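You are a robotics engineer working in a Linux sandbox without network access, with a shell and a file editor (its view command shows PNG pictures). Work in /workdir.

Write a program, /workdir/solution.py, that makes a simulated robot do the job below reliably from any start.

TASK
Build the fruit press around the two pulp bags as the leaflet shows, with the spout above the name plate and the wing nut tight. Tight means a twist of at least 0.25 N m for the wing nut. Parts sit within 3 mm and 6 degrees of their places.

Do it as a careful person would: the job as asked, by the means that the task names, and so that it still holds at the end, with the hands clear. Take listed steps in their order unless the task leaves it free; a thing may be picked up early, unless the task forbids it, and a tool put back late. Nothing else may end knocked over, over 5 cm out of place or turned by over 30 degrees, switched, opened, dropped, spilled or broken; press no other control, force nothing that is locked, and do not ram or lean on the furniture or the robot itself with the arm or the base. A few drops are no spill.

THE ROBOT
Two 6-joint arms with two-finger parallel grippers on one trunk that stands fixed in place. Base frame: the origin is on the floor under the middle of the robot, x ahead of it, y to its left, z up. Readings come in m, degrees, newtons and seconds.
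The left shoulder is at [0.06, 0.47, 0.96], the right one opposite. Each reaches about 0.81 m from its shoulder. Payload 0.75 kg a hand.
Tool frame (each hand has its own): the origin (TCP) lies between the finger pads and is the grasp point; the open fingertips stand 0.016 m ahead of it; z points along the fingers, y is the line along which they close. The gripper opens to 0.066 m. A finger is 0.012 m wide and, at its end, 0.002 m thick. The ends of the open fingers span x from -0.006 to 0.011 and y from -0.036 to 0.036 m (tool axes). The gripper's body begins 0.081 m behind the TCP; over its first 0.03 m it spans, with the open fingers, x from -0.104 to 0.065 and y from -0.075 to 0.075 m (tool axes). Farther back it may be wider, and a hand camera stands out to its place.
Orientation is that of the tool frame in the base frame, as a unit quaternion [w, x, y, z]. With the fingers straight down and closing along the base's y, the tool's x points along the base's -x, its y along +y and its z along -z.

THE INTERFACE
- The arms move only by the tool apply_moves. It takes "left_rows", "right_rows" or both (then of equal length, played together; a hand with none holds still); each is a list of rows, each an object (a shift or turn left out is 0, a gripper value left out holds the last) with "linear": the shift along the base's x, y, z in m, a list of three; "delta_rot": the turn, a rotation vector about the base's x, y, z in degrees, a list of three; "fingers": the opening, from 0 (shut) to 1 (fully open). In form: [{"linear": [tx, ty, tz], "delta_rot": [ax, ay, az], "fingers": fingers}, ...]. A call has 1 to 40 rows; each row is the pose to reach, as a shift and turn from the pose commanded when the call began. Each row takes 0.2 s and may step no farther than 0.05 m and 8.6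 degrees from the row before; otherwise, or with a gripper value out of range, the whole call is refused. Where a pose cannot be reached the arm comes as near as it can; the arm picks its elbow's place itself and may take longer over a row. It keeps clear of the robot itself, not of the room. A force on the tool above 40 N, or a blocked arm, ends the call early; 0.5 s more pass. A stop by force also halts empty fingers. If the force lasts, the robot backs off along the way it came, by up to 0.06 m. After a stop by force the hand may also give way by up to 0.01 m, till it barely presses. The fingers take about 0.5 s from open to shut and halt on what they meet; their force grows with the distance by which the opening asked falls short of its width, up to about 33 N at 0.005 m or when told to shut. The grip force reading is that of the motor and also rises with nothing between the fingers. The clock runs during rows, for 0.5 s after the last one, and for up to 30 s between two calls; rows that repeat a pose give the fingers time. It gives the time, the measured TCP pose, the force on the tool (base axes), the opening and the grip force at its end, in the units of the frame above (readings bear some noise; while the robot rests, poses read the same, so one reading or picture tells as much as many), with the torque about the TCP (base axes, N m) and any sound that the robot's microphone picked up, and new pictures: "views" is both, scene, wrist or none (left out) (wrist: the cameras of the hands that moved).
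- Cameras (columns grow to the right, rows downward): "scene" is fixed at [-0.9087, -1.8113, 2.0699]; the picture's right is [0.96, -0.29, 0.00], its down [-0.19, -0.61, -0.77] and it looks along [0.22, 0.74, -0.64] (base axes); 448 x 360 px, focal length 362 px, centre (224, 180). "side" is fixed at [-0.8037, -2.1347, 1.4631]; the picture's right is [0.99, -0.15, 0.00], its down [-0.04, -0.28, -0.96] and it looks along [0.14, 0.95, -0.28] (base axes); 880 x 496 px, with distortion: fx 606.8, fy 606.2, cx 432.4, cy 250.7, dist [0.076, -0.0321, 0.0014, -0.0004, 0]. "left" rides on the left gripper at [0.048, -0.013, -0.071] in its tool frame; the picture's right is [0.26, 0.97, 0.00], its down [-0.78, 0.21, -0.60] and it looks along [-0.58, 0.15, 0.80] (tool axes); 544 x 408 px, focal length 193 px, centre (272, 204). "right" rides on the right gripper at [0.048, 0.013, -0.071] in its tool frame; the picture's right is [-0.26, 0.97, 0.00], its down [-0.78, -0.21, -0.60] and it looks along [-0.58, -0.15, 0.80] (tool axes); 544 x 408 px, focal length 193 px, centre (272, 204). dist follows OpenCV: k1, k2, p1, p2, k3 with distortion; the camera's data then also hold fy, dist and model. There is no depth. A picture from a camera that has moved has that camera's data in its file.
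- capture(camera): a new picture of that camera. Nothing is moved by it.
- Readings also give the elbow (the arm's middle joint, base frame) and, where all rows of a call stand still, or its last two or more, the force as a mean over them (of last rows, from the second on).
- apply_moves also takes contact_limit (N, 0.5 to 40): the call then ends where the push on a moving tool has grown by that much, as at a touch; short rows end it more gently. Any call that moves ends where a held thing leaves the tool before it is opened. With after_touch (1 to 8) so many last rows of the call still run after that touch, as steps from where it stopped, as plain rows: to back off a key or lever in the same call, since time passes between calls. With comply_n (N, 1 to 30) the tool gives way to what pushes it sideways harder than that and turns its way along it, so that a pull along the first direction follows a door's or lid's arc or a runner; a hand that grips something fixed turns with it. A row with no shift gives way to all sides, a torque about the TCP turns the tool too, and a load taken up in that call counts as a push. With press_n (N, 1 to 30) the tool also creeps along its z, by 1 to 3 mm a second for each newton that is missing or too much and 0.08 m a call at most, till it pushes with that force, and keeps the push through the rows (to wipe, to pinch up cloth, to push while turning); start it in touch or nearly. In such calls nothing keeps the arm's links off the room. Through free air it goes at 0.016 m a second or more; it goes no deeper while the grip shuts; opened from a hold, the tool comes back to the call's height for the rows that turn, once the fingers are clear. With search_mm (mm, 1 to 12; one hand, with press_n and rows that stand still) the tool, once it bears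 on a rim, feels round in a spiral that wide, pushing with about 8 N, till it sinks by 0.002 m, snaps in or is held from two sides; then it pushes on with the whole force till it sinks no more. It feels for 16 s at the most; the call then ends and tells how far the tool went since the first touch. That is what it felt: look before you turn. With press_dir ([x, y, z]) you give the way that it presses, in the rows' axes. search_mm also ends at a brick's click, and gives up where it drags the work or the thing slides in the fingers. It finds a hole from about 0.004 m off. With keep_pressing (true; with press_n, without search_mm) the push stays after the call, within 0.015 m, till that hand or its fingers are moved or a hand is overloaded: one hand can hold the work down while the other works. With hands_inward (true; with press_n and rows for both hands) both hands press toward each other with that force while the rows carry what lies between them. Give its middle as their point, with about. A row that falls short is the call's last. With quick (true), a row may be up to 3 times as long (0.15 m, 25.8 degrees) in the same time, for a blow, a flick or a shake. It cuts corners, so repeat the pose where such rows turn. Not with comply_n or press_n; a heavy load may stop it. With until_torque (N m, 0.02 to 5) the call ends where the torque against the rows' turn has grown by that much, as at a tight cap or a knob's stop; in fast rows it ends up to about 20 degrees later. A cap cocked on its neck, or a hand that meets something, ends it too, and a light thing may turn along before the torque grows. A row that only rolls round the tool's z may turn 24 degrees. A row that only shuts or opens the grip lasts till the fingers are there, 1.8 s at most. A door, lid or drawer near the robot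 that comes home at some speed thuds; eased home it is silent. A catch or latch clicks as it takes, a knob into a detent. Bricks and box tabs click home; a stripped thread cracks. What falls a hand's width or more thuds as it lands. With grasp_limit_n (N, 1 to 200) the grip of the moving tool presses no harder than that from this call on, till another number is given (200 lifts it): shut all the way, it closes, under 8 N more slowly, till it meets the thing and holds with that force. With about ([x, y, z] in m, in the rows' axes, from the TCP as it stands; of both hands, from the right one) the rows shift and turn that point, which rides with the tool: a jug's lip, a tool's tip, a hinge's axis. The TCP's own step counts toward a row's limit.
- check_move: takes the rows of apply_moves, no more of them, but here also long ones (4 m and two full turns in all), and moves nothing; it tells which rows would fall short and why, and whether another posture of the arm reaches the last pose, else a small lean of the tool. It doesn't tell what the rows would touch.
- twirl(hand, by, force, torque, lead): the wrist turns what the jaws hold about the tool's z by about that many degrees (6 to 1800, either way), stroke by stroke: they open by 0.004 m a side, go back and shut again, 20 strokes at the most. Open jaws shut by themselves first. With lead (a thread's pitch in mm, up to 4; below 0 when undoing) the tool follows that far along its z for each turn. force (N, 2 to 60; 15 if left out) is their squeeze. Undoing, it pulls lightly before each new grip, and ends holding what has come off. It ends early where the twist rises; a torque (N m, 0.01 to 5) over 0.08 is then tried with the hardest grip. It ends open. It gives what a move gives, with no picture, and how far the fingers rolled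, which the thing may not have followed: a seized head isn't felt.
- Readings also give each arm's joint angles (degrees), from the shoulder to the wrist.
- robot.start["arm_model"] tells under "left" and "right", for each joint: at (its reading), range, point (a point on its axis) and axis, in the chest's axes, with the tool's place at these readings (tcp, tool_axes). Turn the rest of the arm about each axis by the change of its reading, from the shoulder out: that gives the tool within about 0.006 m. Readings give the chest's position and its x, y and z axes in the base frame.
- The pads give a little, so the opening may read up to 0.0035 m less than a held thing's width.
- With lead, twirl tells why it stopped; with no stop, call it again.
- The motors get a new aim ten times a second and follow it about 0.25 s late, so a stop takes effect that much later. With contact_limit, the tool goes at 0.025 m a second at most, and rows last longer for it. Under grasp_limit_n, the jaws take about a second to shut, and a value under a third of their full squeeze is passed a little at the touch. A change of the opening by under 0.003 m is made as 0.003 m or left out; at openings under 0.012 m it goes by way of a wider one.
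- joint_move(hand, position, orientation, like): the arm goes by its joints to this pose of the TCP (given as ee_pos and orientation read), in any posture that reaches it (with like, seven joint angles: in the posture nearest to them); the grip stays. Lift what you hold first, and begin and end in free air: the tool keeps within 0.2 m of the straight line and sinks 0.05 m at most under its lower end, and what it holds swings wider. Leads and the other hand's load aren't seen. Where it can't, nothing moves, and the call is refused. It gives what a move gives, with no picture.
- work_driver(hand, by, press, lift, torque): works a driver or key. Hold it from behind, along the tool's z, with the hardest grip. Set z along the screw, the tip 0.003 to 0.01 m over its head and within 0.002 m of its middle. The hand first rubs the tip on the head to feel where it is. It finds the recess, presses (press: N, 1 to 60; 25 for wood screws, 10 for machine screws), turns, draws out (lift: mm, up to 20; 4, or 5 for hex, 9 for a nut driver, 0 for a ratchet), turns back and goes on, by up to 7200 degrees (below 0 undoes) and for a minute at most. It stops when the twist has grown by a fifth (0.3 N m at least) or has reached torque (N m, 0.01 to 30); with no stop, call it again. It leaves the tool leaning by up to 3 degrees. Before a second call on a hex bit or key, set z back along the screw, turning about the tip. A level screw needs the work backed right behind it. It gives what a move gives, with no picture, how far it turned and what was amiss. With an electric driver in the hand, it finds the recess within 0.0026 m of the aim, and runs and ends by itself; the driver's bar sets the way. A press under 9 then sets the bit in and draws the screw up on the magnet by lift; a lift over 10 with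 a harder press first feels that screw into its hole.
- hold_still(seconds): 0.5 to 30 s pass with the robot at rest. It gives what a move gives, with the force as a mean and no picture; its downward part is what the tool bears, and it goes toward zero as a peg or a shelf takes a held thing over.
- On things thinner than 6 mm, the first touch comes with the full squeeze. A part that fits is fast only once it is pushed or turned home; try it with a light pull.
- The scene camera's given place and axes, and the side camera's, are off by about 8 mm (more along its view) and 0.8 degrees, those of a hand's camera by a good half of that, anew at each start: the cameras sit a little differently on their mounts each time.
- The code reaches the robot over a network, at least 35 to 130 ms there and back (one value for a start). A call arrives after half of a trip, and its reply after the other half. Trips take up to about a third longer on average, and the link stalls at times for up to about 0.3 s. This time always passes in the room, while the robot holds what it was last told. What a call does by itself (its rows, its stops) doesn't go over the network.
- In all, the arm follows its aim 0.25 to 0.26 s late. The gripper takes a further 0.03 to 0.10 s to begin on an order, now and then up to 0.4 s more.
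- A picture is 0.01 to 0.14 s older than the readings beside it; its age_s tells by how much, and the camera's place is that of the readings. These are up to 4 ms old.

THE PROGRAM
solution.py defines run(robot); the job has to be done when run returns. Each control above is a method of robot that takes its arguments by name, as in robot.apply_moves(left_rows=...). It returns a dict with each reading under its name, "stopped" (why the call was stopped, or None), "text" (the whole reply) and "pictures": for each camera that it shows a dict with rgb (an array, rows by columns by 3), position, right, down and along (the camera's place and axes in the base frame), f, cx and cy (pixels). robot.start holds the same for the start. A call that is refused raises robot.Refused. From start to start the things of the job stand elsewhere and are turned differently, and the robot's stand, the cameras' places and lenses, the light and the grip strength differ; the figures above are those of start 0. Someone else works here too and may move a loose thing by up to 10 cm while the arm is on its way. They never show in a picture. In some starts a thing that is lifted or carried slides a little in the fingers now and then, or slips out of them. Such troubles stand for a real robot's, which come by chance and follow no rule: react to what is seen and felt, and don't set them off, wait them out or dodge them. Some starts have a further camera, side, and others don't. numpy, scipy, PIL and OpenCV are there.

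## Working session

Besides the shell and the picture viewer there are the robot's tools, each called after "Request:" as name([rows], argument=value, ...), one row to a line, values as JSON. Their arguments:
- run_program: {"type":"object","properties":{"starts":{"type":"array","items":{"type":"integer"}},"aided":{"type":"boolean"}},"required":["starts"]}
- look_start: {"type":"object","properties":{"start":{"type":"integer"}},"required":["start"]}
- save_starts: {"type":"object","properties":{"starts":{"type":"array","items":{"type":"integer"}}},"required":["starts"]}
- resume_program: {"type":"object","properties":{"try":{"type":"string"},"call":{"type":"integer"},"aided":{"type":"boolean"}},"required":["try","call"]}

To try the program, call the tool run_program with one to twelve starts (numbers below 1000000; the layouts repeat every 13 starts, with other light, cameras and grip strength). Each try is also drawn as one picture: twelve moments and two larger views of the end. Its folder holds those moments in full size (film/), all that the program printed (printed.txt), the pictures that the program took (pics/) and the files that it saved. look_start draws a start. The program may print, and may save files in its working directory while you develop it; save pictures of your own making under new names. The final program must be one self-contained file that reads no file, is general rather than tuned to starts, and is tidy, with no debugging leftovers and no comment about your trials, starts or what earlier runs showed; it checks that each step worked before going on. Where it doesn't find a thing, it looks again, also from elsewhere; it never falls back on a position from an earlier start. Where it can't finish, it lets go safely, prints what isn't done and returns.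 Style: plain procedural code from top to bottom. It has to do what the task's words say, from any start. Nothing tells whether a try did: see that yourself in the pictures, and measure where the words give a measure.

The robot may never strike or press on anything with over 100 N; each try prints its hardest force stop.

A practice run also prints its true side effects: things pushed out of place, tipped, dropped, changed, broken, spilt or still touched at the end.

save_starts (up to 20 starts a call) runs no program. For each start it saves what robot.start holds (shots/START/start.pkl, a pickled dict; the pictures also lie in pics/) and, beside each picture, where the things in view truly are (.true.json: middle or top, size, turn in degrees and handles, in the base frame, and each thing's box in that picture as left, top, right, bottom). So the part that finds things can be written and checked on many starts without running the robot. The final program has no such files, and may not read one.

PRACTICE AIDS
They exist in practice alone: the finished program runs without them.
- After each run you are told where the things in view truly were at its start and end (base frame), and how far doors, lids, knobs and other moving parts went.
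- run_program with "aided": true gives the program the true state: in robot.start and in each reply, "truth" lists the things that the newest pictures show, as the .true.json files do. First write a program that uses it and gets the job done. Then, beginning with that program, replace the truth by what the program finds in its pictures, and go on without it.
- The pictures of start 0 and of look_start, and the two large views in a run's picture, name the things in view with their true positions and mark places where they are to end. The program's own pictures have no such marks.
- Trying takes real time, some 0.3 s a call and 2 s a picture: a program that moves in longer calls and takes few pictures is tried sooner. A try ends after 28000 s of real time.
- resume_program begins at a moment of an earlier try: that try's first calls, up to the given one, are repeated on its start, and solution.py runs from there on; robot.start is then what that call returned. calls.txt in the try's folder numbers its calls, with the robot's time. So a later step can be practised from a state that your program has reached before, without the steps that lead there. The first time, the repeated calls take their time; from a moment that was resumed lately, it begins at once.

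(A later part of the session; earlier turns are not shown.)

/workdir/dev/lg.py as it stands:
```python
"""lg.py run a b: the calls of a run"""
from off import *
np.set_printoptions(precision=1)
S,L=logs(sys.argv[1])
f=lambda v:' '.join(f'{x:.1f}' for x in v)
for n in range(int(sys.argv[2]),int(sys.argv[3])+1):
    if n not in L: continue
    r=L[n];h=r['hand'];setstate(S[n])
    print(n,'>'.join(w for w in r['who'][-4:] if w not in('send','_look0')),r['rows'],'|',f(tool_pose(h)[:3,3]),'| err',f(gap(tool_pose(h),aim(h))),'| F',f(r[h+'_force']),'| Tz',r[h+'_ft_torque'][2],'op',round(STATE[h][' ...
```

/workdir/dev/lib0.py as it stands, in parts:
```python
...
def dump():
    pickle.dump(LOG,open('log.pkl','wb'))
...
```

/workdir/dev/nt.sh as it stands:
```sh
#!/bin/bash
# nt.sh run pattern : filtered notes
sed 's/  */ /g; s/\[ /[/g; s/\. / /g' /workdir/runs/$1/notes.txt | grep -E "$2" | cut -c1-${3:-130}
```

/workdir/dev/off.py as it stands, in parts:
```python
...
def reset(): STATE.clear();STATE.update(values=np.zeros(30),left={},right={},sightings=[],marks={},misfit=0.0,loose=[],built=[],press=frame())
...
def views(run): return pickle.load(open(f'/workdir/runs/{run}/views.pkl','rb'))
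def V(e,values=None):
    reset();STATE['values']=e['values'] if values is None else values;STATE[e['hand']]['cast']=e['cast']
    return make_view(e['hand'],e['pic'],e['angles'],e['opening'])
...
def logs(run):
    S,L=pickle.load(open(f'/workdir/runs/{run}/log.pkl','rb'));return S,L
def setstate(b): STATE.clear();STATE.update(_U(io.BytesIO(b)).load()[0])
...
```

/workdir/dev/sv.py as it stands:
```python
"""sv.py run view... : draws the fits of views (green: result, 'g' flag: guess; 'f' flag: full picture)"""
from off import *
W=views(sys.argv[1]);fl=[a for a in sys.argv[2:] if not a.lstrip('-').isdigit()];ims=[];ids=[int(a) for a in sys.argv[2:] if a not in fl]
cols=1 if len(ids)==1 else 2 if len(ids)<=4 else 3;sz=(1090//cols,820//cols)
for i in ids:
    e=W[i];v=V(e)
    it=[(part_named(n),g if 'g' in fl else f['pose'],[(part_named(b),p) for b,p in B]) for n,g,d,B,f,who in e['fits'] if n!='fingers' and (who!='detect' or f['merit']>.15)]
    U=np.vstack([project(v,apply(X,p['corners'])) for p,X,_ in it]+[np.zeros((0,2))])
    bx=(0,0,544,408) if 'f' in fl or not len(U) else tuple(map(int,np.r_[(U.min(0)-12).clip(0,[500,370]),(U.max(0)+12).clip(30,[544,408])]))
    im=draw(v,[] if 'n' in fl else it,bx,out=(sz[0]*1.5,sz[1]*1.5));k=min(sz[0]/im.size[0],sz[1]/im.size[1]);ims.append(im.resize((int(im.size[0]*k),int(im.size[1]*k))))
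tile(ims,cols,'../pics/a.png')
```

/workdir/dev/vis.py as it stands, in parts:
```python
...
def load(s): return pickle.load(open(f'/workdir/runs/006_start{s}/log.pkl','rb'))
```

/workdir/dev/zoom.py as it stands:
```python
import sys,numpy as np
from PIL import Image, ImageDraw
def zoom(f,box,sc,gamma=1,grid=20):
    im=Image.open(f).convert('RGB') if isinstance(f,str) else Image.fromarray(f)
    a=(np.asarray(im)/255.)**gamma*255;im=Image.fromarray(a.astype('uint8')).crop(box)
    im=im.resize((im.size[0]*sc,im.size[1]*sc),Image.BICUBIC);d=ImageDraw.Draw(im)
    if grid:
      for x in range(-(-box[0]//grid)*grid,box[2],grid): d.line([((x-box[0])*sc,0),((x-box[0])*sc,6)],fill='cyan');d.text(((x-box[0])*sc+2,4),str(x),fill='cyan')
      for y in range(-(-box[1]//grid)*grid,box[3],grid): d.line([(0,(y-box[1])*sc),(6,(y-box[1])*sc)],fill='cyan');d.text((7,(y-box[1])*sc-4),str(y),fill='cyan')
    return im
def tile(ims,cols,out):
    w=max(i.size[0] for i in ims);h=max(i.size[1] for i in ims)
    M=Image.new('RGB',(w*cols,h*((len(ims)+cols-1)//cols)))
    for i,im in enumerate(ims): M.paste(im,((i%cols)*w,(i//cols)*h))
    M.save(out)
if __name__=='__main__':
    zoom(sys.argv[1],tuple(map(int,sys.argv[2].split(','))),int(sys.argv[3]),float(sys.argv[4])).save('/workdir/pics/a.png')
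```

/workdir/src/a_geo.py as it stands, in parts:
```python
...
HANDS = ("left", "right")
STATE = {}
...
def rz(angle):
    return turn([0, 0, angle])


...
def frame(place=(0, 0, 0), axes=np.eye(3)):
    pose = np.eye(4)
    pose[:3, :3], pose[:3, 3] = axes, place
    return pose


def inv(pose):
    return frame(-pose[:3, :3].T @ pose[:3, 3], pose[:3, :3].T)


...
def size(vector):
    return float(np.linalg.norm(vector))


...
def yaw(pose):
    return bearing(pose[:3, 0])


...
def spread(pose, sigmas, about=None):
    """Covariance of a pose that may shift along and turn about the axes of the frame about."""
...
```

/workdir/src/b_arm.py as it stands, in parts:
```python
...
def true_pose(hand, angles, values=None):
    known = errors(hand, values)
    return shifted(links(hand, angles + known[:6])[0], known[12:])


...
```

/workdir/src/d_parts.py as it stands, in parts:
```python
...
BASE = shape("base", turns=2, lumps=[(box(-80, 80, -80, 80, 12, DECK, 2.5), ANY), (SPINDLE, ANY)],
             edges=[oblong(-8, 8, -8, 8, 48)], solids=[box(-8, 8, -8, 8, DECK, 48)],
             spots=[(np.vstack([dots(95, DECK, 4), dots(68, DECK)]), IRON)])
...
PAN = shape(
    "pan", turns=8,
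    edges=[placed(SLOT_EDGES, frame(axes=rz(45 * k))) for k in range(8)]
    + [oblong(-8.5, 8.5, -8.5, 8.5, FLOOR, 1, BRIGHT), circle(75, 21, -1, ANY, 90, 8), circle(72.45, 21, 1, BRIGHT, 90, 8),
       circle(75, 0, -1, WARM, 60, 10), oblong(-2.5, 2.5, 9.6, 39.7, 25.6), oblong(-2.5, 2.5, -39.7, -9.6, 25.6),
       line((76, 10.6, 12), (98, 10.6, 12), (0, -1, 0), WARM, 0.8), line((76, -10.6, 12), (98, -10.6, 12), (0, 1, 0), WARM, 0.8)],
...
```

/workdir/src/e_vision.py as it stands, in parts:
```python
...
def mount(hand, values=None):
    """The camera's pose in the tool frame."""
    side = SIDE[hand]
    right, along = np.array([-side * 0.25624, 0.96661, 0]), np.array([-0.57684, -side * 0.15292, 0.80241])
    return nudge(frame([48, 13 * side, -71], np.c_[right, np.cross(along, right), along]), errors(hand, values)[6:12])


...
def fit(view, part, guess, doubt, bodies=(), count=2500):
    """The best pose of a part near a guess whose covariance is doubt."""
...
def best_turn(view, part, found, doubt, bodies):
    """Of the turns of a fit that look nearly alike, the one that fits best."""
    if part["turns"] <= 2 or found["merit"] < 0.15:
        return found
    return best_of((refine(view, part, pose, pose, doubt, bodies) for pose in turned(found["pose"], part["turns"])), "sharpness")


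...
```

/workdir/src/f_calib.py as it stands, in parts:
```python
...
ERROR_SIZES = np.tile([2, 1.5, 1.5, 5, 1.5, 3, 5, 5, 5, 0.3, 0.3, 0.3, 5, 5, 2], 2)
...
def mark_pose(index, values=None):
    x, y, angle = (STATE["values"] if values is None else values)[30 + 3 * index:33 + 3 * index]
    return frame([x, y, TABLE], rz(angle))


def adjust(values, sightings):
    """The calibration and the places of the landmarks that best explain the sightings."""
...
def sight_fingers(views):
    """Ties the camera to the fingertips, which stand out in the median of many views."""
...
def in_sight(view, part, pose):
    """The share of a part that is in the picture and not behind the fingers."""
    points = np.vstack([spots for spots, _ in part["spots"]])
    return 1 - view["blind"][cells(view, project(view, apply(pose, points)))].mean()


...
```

```bash
cd /workdir/dev && ./nt.sh 022_start0 "down|miss|sight_press|sight_load pan" 100 | head -32; python lg.py 022_start3 88 93 | cut -c1-150; python lg.py 022_start3 110 113 | cut -c1-150; ./nt.sh 022_start3 "_press|right" 140; python sv.py 022_start3 27 29 f
```

```text
[116 v28] sight_press base 0.53 0.75 [-1 -1.5 0.7 0 0 -0 ]
[129 v29] sight_press base 0.56 0.80 [4.5 -0.1 -0.1 0.1 -0.1 1.2]
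[131 v30] sight_press base 0.56 0.79 [0 0.2 0.2 0 -0.1 -0.1]
[144 v31] sight_press base 0.56 0.79 [4.8 -0.7 -0.4 0.1 -0.2 -0.1]
[146 v32] sight_press base 0.58 0.82 [-0.3 -0.1 0 0.1 -0.1 0 ]
[161 v33] sight_press base 0.58 0.82 [3.4 -0.8 -0.4 0.1 -0.1 4.6]
[167 v34] sight_press base 0.52 0.74 [-0.5 4.3 -1.7 0.1 -0 0.1]
[179 v36] sight_load pan 0.53 0.90 [0 0 -0.1 -0.2 -0.2 0.1]
[179 v36] sight_load pan 0.53 0.90 [0 0 -0.1 -0.3 -0.2 0.1]
[188 v37] sight_load pan 0.50 0.86 [-0 0.1 -0.1 0.2 0 0 ]
[188 v37] sight_load pan 0.50 0.86 [-0 0.1 -0.1 0.2 0 0 ]
[188 v37] miss [-0.4 -0.1 1 -0.3 0.1 -0.1]
[190 v37] down 162.00 [-0.8 -0.1 -0.3 -0.1 0.1 0.1]
[197 v38] sight_load pan 0.51 0.85 [0 0.1 -0.1 0.2 0 0 ]
[197 v38] sight_load pan 0.51 0.85 [0 0.1 -0.1 0.2 0 0 ]
[197 v38] miss [1.7 -0.8 1.6 -0.4 -0.2 0.2]
[200 v39] sight_load pan 0.51 0.84 [0 0 -0 0 -0 -0.]
[200 v39] sight_load pan 0.51 0.85 [0 0 -0 0 -0 -0.]
[200 v39] miss [-0.6 0.5 -0 0.1 0.1 -0.1]
[203 v39] down 9 [0.2 -0.2 0.2 -0.1 -0.1 -0.1]
[206 v39] down 0 [0.4 -0.8 2.7 -0.5 0.1 0 ]
[214 v39] down 0 [0.6 0 4 -0.5 -0.2 -0.2]
[222 v39] down 0 [0.1 -1.4 3.4 -0.6 -0.3 -0.2]
[230 v39] down 0 [1 -0.8 4.1 -0.4 -0.3 -0.2]
[238 v39] down 0 [-0.5 -0.8 3.6 -0.5 0.1 -0.5]
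[238 v39] MISHAP the pan does not go down
[248 v40] sight_load pan 0.51 0.86 [0 0.6 -0.8 1.3 -0.2 -0 ]
[248 v40] sight_load pan 0.51 0.86 [0 0.6 -0.8 1.3 -0.2 -0 ]
[248 v40] miss [-0.9 -0.2 1.1 -1.1 0.3 -0.1]
[251 v40] down 162.00 [-0.1 0.1 0.6 0.2 0.1 0.2]
[258 v41] sight_load pan 0.52 0.85 [0.1 0.1 -0.1 0.2 -0 0.1]
[258 v41] sight_load pan 0.52 0.85 [0.1 0 -0.1 0.2 -0 0.1]
88 draw_base>settle>shake 13 | 544.2 -191.1 813.5 | err 0.5 0.6 -0.7 0.1 -0.1 0.3 | F 2.2 1.9 -2.6 | Tz 0.06 op 35.7
89 draw_base>sink>move 10 | 561.5 -190.5 802.5 | err 0.3 0.2 1.6 -0.3 -0.2 0.2 | F 0.5 0.9 -0.2 | Tz 0.08 op 35.7
90 draw_base>sink>shake 13 | 560.4 -190.8 800.9 | err -0.8 -0.0 -0.0 -0.3 0.1 -0.1 | F -1.7 -1.1 -1.4 | Tz 0.02 op 35.7
91 draw_base>close_on>fingers 6 | 560.5 -191.0 801.1 | err -0.7 -0.3 0.1 -0.2 -0.0 -0.0 | F 0.1 0.0 0.1 | Tz 0.04 op 15.7
92 bring_base_near>draw_base>move 12 | 530.1 -194.4 803.6 | err 22.2 -28.1 5.7 -0.6 -1.3 -3.1 | F 13.1 -3.9 -2.4 | Tz 0.43 op 16.4
93 bring_base_near>draw_base>move 7 | 487.5 -163.1 800.9 | err 0.0 0.0 0.0 0.0 0.0 0.0 | F 1.5 2.0 0.4 | Tz -0.06 op 0.0
110 draw_base>close_on>fingers 6 | 538.4 -194.9 801.1 | err 0.1 -0.4 0.1 -0.1 0.1 -0.4 | F 1.3 -0.2 0.2 | Tz 0.11 op 15.7
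111 bring_base_near>draw_base>move 12 | 507.8 -197.6 803.7 | err 21.9 -25.8 5.8 -0.5 -1.2 -3.5 | F 14.0 -4.0 -3.2 | Tz 0.53 op 16.4
112 bring_base_near>draw_base>move 7 | 496.3 -195.2 803.7 | err 28.6 -37.1 5.8 -0.6 -0.9 -5.2 | F 12.9 -5.6 -0.2 | Tz 0.2 op 16.4
113 bring_base_near>draw_base>move 7 | 449.5 -162.0 801.2 | err 0.0 0.0 0.0 0.0 0.0 0.0 | F -0.5 1.3 0.0 | Tz 0.04 op 0.0
[48 v17] right [-0.4 0.3 -0.2 0.8 1.9 1.8 4 -0.5 -0.7 0.3 -0.1 0 0.9 0.8 5 ] 113.19
[86 v27] sight_press base 0.47 0.66 [-0.6 -1 1 0 0.2 -0.2]
[93 v27] STOPPED stopped in row 7 (right hand): the held thing left the tool; the commanded pose is now the measured one
[93 v27] MISHAP stopped in row 7 (right hand): the held thing left the tool; the commanded pose is now the measured one
[99 v28] find_press base 0.64 0.66 [-21.5 -3.3 0.8 -0.3 0 -2.5]
[105 v29] sight_press base 0.50 0.71 [-1.4 -0.2 1.1 -0.1 0.2 -0.4]
[113 v29] STOPPED stopped in row 4 (right hand): the held thing left the tool; the commanded pose is now the measured one
[113 v29] MISHAP stopped in row 4 (right hand): the held thing left the tool; the commanded pose is now the measured one
[119 v30] find_press base 0.68 0.69 [-19.6 -0.8 -3.2 -0.3 0.2 -3.2]
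[125 v31] sight_press base 0.52 0.74 [-2.3 -2.1 1.5 -0.1 0.2 0.3]
[133 v31] STOPPED stopped in row 5 (right hand): the held thing left the tool; the commanded pose is now the measured one
[133 v31] MISHAP stopped in row 5 (right hand): the held thing left the tool; the commanded pose is now the measured one
RuntimeError: stopped in row 5 (right hand): the held thing left the tool; the commanded pose is now the measured one
```

View /workdir/pics/a.png

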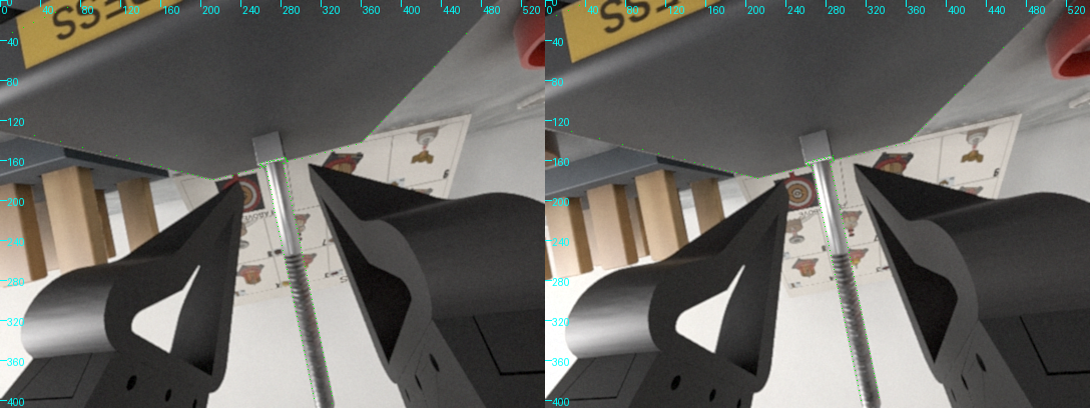

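```bash
cd /workdir/dev && for r in 016_start3 021_start3 022_start3 016_start0 021_start0 022_start0 016_start5 016_start8; do ./nt.sh $r "\] (left|right) " 140; done
```

```text
[30 v11] left [0 0.4 -0.1 -6.7 -0 0.5 -2.9 6.6 6.8 -0.1 -0 -0.1 0 0 -0.7] 15.56
[54 v20] right [-0.4 -0.2 0.1 0.6 1.9 2 4.6 -0.8 0.2 0.3 -0.2 0 0.9 2.1 1.1] 95.95
[24 v8] left [0 0.4 -0.1 -6.7 -0 0.8 -3.1 6.4 6.5 -0.1 0 -0.1 0 0 -1.1] 21.84
[48 v17] right [-0.3 0.2 0.1 0.7 1.8 1.9 3.9 -0.6 -0.5 0.3 -0.1 0 0.9 0.2 4.3] 97.42
[24 v8] left [0 0.4 0 -6.8 -0.1 0.7 -3.1 6.4 6.5 -0.1 0 -0.1 -0 -0 -0.8] 34.05
[48 v17] right [-0.4 0.3 -0.2 0.8 1.9 1.8 4 -0.5 -0.7 0.3 -0.1 0 0.9 0.8 5 ] 113.19
[24 v8] left [-0 -0 -0 -2.9 0.2 2.2 8.4 0.2 -4.6 0 -0.1 -0.1 -0 0 -2 ] 48.43
[48 v17] right [-0.6 -0.5 0.1 2.4 0.8 -0.5 9 6.3 -1.4 0.1 -0 -0.1 0.7 -2.3 -0.8] 89.78
[24 v8] left [-0 0.1 -0.1 -3 0.3 2.3 8.2 0.5 -4.6 0 -0 -0 -0 -0 -1.7] 31.44
[48 v17] right [-0.7 -0.5 0.2 2.3 0.8 -0.6 9 5.7 -1.4 -0 -0 -0.1 0.7 -1.7 -0.3] 60.71
[24 v8] left [-0 -0.1 -0 -3 0.3 2.3 8.3 0.2 -4.8 0 -0 -0.1 -0 0 -2.8] 71.51
[48 v17] right [-0.6 -0.4 0 2.4 0.8 -0.5 8.9 6 -1.6 0 0 -0.1 0.7 -2.1 -0.6] 105.07
[23 v8] left [0 -0.1 -0.4 4.8 -0.5 1.6 -1.4 4 7 0.1 -0.1 -0.2 -0 0 -1.1] 34.61
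[46 v17] right [-0.5 -0.1 -0.1 0.8 2.3 1.1 1.6 -1.3 -5.7 -0.1 0.2 -0.2 0 -5.5 0.1] 63.00
[23 v8] left [-0 0.1 0.1 0.4 0.2 2.6 3.1 6.8 1.4 0.2 0.1 -0.3 0 -0 1.2] 25.54
[46 v17] right [-1.1 -0.7 0.7 2 2.5 0.6 -3.9 4.1 -0.7 0.1 -0.4 -0.1 0.5 -1.4 -0.2] 80.50
```

```bash
cd /workdir/dev && cat > k5.py <<'P'
from off import *
import off,os
np.set_printoptions(precision=1)
def collect(run):
    W=views(run);S,L=logs(run);setstate(S[max(S)]);vals=STATE['values'].copy();marks=dict(STATE['marks']);out=[];H={h:[] for h in HANDS}
    last=[i for i,e in enumerate(W) if e['who']=='calibrate'][-1]
    for e in W[:last+1]:
        v=V(e,vals);H[e['hand']].append(v)
        for part,per in ((BASE,90),(PAN,45)):
            g=mark_pose(marks[part['name']],vals);d=spread(g,[3,3,3,1,1,2])
            f=best_turn(v,part,fit(v,part,g,d,(),500),d,())
            if f['merit']>.45 and in_sight(v,part,f['pose'])>.6: out.append((e['hand'],v['angles'],marks[part['name']],v['camera'],f,per*round((yaw(g)-yaw(f['pose']))/per)))
    off.record=lambda v,f,i,vals:out.append((v['hand'],v['angles'],None,v['camera'],f,0))
    for h in HANDS: STATE[h]['cast']=W[0]['cast'];sight_fingers(H[h])
    return vals,out
runs='016_start3 021_start3 022_start3 022_start0 016_start5 016_start8'.split()
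if not os.path.exists('k5.pkl'): pickle.dump({r:collect(r) for r in runs},open('k5.pkl','wb'))
D=pickle.load(open('k5.pkl','rb'));reset()
for rng,sz in ((0,2),(.006,1),(.015,1)):
  print(rng,sz);off.ERROR_SIZES[[14,29]]=sz
  for r in runs:
    vals,out=D[r];sg=[]
    for h,q,i,C,f,tw in out:
        T=np.kron(np.eye(2),C[:3,:3].T);ray=np.r_[f['pose'][:3,3]-C[:3,3],0,0,0]*rng
        d=np.linalg.inv(f['information']+1e-4*np.eye(6))+np.diag([.2]*3+[.02]*3)+np.outer(ray,ray)
        sg.append((h,q,i,inv(C)@f['pose']@frame(axes=rz(tw)),np.linalg.cholesky(np.linalg.inv(T@d@T.T)).T))
    R=adjust(vals,sg);x=R.x
    sc=[[100*(size(p[:3,3])/size((inv(mount(h,x))@inv(true_pose(h,q,x))@mark_pose(i,x))[:3,3])-1) for h,q,i,p,w in sg if i==k and h==hh] for hh in HANDS for k in (0,1)]
    print(r,round(R.cost),x[[1,2,4,8,14]],x[[16,17,19,23,29]],[f'{np.mean(s):.1f}({len(s)})' for s in sc if s])
P
python k5.py
```

```text
0 2
016_start3 69 [ 0.3 -0.1 -0.   6.8 -1.5] [-0.  -0.1  1.9  0.4  1.5] ['0.1(10)', '0.4(2)']
021_start3 71 [ 0.4 -0.1 -0.   6.6 -1.3] [-0.   0.2  1.8  0.   3.5] ['0.1(9)', '0.0(4)', '0.2(2)', '0.2(9)']
022_start3 82 [ 0.3 -0.  -0.1  6.6 -1.4] [ 0.2 -0.   1.9 -0.3  4.1] ['0.1(9)', '-0.0(4)', '0.1(3)', '0.2(9)']
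022_start0 50 [-0.  -0.1  0.3 -4.8 -2.3] [-0.4  0.   0.8 -1.3 -0.4] ['0.2(6)', '0.0(9)', '0.1(9)', '0.2(5)']
016_start5 55 [-0.2 -0.4 -0.5  7.  -2.2] [-0.1 -0.1  2.3 -5.6 -0.4] ['-0.0(9)', '0.4(6)', '-0.0(2)', '0.1(9)']
016_start8 41 [0.  0.1 0.3 1.5 0.3] [-0.4  0.4  2.6 -0.5  1. ] ['0.0(9)', '0.2(5)', '0.6(1)', '0.0(9)']
0.006 1
016_start3 57 [ 0.4 -0.1 -0.1  6.8 -0.5] [-0.  -0.2  2.   0.6  0.4] ['-0.1(10)', '0.6(2)']
021_start3 59 [ 0.4 -0.1 -0.1  6.5 -0.5] [-0.1  0.   2.   0.   1. ] ['0.0(9)', '0.0(4)', '0.5(2)', '0.6(9)']
022_start3 70 [ 0.4  0.  -0.1  6.5 -0.4] [ 0.2 -0.2  2.1 -0.2  1.3] ['-0.0(9)', '-0.0(4)', '0.5(3)', '0.8(9)']
022_start0 39 [ 0.1 -0.   0.2 -4.9 -0.8] [-0.3 -0.   0.8 -1.2 -0.3] ['0.2(6)', '-0.2(9)', '0.2(9)', '0.4(5)']
016_start5 41 [-0.1 -0.4 -0.6  6.7 -0.3] [-0.1 -0.2  2.3 -5.2 -0.4] ['-0.4(9)', '0.2(6)', '0.1(2)', '0.2(9)']
016_start8 34 [-0.   0.1  0.3  1.4  0.3] [-0.4  0.3  2.7 -0.5  0.2] ['-0.1(9)', '0.2(5)', '0.7(1)', '0.2(9)']
0.015 1
016_start3 52 [ 0.4 -0.1 -0.1  6.9 -0.4] [-0.  -0.2  2.1  1.3 -0. ] ['-0.1(10)', '0.9(2)']
021_start3 51 [ 0.5 -0.1 -0.   6.4 -0.5] [ 0.  -0.1  2.1  0.9  0.3] ['0.1(9)', '0.2(4)', '1.0(2)', '1.2(9)']
022_start3 59 [ 0.4 -0.  -0.1  6.5 -0.4] [ 0.3 -0.3  2.1  0.9  0.6] ['0.1(9)', '0.2(4)', '1.1(3)', '1.5(9)']
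022_start0 35 [ 0.1 -0.1  0.3 -5.1 -0.7] [-0.3 -0.   0.8 -0.8 -0.5] ['0.2(6)', '-0.2(9)', '0.5(9)', '0.6(5)']
016_start5 35 [-0.1 -0.4 -0.6  6.3 -0.2] [-0.1 -0.2  2.3 -4.4 -0.6] ['-0.5(9)', '0.1(6)', '0.3(2)', '0.5(9)']
016_start8 31 [-0.   0.1  0.3  1.2  0.4] [-0.3  0.3  2.7 -0.3 -0.1] ['-0.2(9)', '0.1(5)', '0.9(1)', '0.4(9)']
```

```bash
cd /workdir; wc -l src/*; cat src/a_geo.py src/b_arm.py
```

```text
  100 src/a_geo.py
  193 src/b_arm.py
  113 src/c_see.py
   81 src/d_parts.py
  239 src/e_vision.py
  148 src/f_calib.py
   74 src/g_plan.py
  152 src/h_find.py
  176 src/i_hand.py
  126 src/j_build.py
    9 src/z_run.py
 1411 total
"""Builds the fruit press. Lengths are in mm, angles in degrees, poses are 4 x 4 matrices."""
import cv2
import numpy as np
from scipy.optimize import least_squares
from scipy.spatial import ConvexHull
from scipy.spatial.transform import Rotation

TABLE = 750.0
HANDS = ("left", "right")
STATE = {}


class Mishap(Exception):
    """Something did not go as meant; the step can be tried again."""


# ---------------------------------------------------------------- geometry

def turn(vector):
    return cv2.Rodrigues(np.radians(np.asarray(vector, float)))[0]


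def rz(angle):
    return turn([0, 0, angle])


def ry(angle):
    return turn([0, angle, 0])


def frame(place=(0, 0, 0), axes=np.eye(3)):
    pose = np.eye(4)
    pose[:3, :3], pose[:3, 3] = axes, place
    return pose


def inv(pose):
    return frame(-pose[:3, :3].T @ pose[:3, 3], pose[:3, :3].T)


def apply(pose, points):
    return np.asarray(points) @ pose[:3, :3].T + pose[:3, 3]


def shifted(pose, shift):
    return frame(pose[:3, 3] + shift, pose[:3, :3])


def raised(pose, height):
    return shifted(pose, [0, 0, height])


def turned(pose, count=24):
    """A pose with its turns about its own z."""
    return [pose @ frame(axes=rz(360 * k / count)) for k in range(count)]


def nudge(pose, step):
    return frame(pose[:3, 3] + step[:3], turn(step[3:]) @ pose[:3, :3])


def gap(pose, other):
    """The shift and turn that lead from other to pose."""
    spin = Rotation.from_matrix(pose[:3, :3] @ other[:3, :3].T).as_rotvec(degrees=True)
    return np.r_[pose[:3, 3] - other[:3, 3], spin]


def size(vector):
    return float(np.linalg.norm(vector))


def apart(pose, other):
    """Distance as seen from above."""
    return size(pose[:2, 3] - other[:2, 3])


def bearing(vector):
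    return float(np.degrees(np.arctan2(vector[1], vector[0])))


def yaw(pose):
    return bearing(pose[:3, 0])


def tilt(pose):
    return float(np.degrees(np.arccos(np.clip(pose[2, 2], -1, 1))))


def wrap(angle, period=360):
    return (angle + period / 2) % period - period / 2


def spread(pose, sigmas, about=None):
    """Covariance of a pose that may shift along and turn about the axes of the frame about."""
    about = frame(pose[:3, 3]) if about is None else about
    axes, lever = about[:3, :3].T, pose[:3, 3] - about[:3, 3]
    modes = np.block([[axes, np.zeros((3, 3))], [np.radians(np.cross(axes, lever)), axes]])
    return modes.T @ np.diag(np.square(sigmas)) @ modes


# ---------------------------------------------------------------- arms

SIDE = {"left": -1, "right": 1}
SHOULDER = {"left": np.array([60, 470, 960.0]), "right": np.array([60, -470, 960.0])}
UPPER_ARM, ELBOW_BEND, FOREARM, WRIST = 305.86, 11.227, 300.0, 199.7
LOWEST = np.array([-120, -60, 27, -130, 10, -170])
HIGHEST = np.array([120, 66, 160, 130, 120, 170])
FRICTION = np.array([0.3, 0.7, 0.45, 0.1, 0.1, 0.3])    # how far each joint trails its command
SAG = np.array([0, 0.15, 0.17, 0.8, 0.6, 0])            # degrees for each N m of weight
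DOWN = np.diag([-1.0, 1, -1])
OPEN = 66.0


def links(hand, q):
    """The tool's pose, and a point and the axis of each joint."""
    side = SIDE[hand]
    waist = rz(side * q[0])
    fore = waist @ ry(q[1] + q[2])
    rolled = fore @ rz(side * q[3])
    axes = rolled @ ry(q[4]) @ rz(side * q[5])
    shoulder = SHOULDER[hand]
    elbow = shoulder + UPPER_ARM * (waist @ ry(q[1] + ELBOW_BEND))[:, 2]
    wrist = elbow + FOREARM * fore[:, 2]
    return (frame(wrist + WRIST * axes[:, 2], axes), [shoulder, shoulder, elbow, wrist, wrist, wrist],
            [side * waist[:, 2], waist[:, 1], waist[:, 1], side * fore[:, 2], rolled[:, 1], side * axes[:, 2]])


def solve(hand, pose):
    """Joint angles for a pose; the arm is stretched where the pose is too far."""
    side = SIDE[hand]
    wrist = pose[:3, 3] - WRIST * pose[:3, 2] - SHOULDER[hand]
    bend = np.arccos(np.clip((wrist @ wrist - UPPER_ARM ** 2 - FOREARM ** 2) / (2 * UPPER_ARM * FOREARM), -1, 1))
    upper = np.arctan2(size(wrist[:2]), wrist[2]) - np.arctan2(FOREARM * np.sin(bend), UPPER_ARM + FOREARM * np.cos(bend))
    rest = (rz(bearing(wrist)) @ ry(np.degrees(upper + bend))).T @ pose[:3, :3]
    return np.array([side * bearing(wrist), np.degrees(upper) - ELBOW_BEND, np.degrees(bend) + ELBOW_BEND,
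                     side * bearing(rest[:, 2]), tilt(rest), side * bearing([-rest[2, 0], rest[2, 1]])])


def sag(hand, q):
    """How far the arm's own weight pulls each joint off its command."""
    tool, points, axes = links(hand, q)
    shoulder, elbow, wrist = points[1:4]
    masses = [(0.79, shoulder + 0.68 * (elbow - shoulder), 2), (0.73, elbow + 0.62 * (wrist - elbow), 3),
              (0.72, wrist + 92 * tool[:3, 2] - 10 * tool[:3, 0], 6)]
    return SAG * [sum(np.cross(centre - points[j], [0, 0, -0.00981 * mass]) @ axes[j]
                      for mass, centre, borne_by in masses if j < borne_by) for j in range(6)]


def errors(hand, values=None):
    """The calibration of an arm: six joint offsets, the shift and turn of its camera, the shift of its shoulder."""
    start = 15 * HANDS.index(hand)
    return (STATE["values"] if values is None else values)[start:start + 15]


def true_pose(hand, angles, values=None):
    known = errors(hand, values)
    return shifted(links(hand, angles + known[:6])[0], known[12:])


def motor_angles(hand, pose):
    known = errors(hand)
    return solve(hand, shifted(pose, -known[12:])) - known[:6]


def leeway(hand, pose):
    """How far inside their working ranges the joints are at a pose."""
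    q = motor_angles(hand, pose)
    return min((q - LOWEST).min(), (HIGHEST - q).min())


def tool_pose(hand):
    """Where the tool truly is."""
    return true_pose(hand, STATE[hand]["angles"])


def aim(hand):
    """Where the tool was last sent."""
    return true_pose(hand, STATE[hand]["aim"])


def heading(hand, place):
    return bearing(np.asarray(place)[:2] - SHOULDER[hand][:2])


def leaning(toward, lean, roll=0):
    """Tool axes with the fingers pointing lean degrees off the vertical, toward a bearing."""
    return rz(toward) @ ry(-lean) @ DOWN @ rz(roll)


def take_readings(reply):
    STATE["reply"] = reply
    for hand in HANDS:
        axes = Rotation.from_quat(np.roll(reply[hand + "_orientation"], -1)).as_matrix()
        STATE[hand]["angles"] = solve(hand, frame(1000 * np.array(reply[hand + "_ee_pos"]), axes))
        STATE[hand]["opening"] = 1000 * reply[hand + "_opening"]


def correct_command(hand, gain):
    """Brings the notion of the commanded pose into line with where the free arm rests."""
    arm = STATE[hand]
    miss = gap(links(hand, arm["angles"])[0], links(hand, arm["aim"])[0])
    if size(miss[:3]) > 8 or size(miss[3:]) > 2.5:
        gain = 1
    arm["command"] = nudge(arm["command"], gain * miss)


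def send(hand, path, opening=None, gain=0.0, **options):
    """Plays a list of motor angles, one for each row. False if the torque asked for ended it."""
    arm = STATE[hand]
    while path:
        piece, path = path[:22], path[22:]
        poses = [links(hand, q - sag(hand, q))[0] for q in piece]
        steps = [gap(pose, arm["command"]) for pose in poses]
        count = int(max(size(steps[0][:3]) / 40, size(steps[0][3:]) / 7)) + 1
        steps = [steps[0] * k / count for k in range(1, count)] + steps
        rows = [{"linear": (step[:3] / 1000).tolist(), "delta_rot": step[3:].tolist()} for step in steps]
        if opening is not None:
            rows[0]["fingers"] = float(np.clip(opening / OPEN, 0, 1))
        take_readings(STATE["robot"].apply_moves(**{hand + "_rows": rows}, **options))
        arm["command"], arm["aim"] = poses[-1], piece[-1]
        if STATE["reply"]["stopped"]:
            arm["aim"] = arm["angles"]
            arm["command"] = links(hand, arm["angles"] - sag(hand, arm["angles"]) / 2)[0]
            if "until_torque" in options:
                return False
            raise Mishap(STATE["reply"]["stopped"])
    if gain:
        correct_command(hand, gain)
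    return True


def route(hand, start, goal, pace):
    """Motor angles along a straight line, eased at both ends; pace is the longest step."""
    first, last = motor_angles(hand, start), motor_angles(hand, goal)
    swing = np.abs(last - first)
    spin = swing[5] + 0.5 * (swing[0] + swing[3] + swing[4])
    count = max(1, int(np.ceil(1.3 * max(size(goal[:3, 3] - start[:3, 3]) / pace, spin / 7))))
    while True:
        shares = np.linspace(0, 1, count + 1)
        shares -= 0.3 * np.sin(2 * np.pi * shares) / (2 * np.pi)
        poses = [frame(start[:3, 3] + share * (goal[:3, 3] - start[:3, 3]),
                       true_pose(hand, first + share * (last - first))[:3, :3]) for share in shares]
        if max(size(gap(a, b)[3:]) for a, b in zip(poses, poses[1:])) < 7:
            return [motor_angles(hand, pose) for pose in poses]
        count += 1 + count // 6


def move(hand, *goals, pace=30.0, opening=None, free=True, **options):
    """Moves the tool through poses, leading each joint by its friction. free says that it ends touching nothing."""
    path, start = [STATE[hand]["aim"]], aim(hand)
    for goal in goals:
        if leeway(hand, goal) < min(-5, leeway(hand, start) - 1):
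            raise Mishap("a place is out of reach")
        path += route(hand, start, goal, pace)[1:]
        start = goal
    rows, lead = [path[0]], np.zeros(6)
    for before, q in zip(path, path[1:]):
        lead = np.clip(lead + 4 * (q - before), -1, 1)
        rows.append(q + lead * FRICTION)
    return send(hand, rows + [rows[-1], rows[-1], path[-1]], opening, 0.5 * free, **options)


def shake(hand, goal, gain=0.0):
    """Shakes the joints free of their friction."""
    q = motor_angles(hand, goal)
    send(hand, [q + (-1) ** k * (2.4 - 0.2 * k) * FRICTION * [1, 1, -1, 1, 1, 1] for k in range(13)], gain=gain)


def settle(hand, goal, within=0.7):
    """Brings the free tool to rest near a goal."""
    if size(gap(goal, aim(hand))) > 4:
        move(hand, goal, pace=10)
    for gain in (0.9, 0.6, 0.6, 0.6):
        shake(hand, goal, gain)
        if size(gap(tool_pose(hand), goal)[:3] * [1, 1, 0.7]) < within:
            break


def sink(hand, goal):
    """Brings the tool the last bit to a goal at which it may touch something."""
    move(hand, goal, pace=5, free=False)
    shake(hand, goal)
    miss = gap(goal, tool_pose(hand))[:3]
    if size(miss) > 1.5:
        shake(hand, shifted(goal, miss.clip(-3, 3)))


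def fingers(hand, opening, **options):
    """Opens or shuts the jaws and gives the opening that they reach."""
    send(hand, [STATE[hand]["aim"]] * 6, opening, **options)
    return STATE[hand]["opening"]
```

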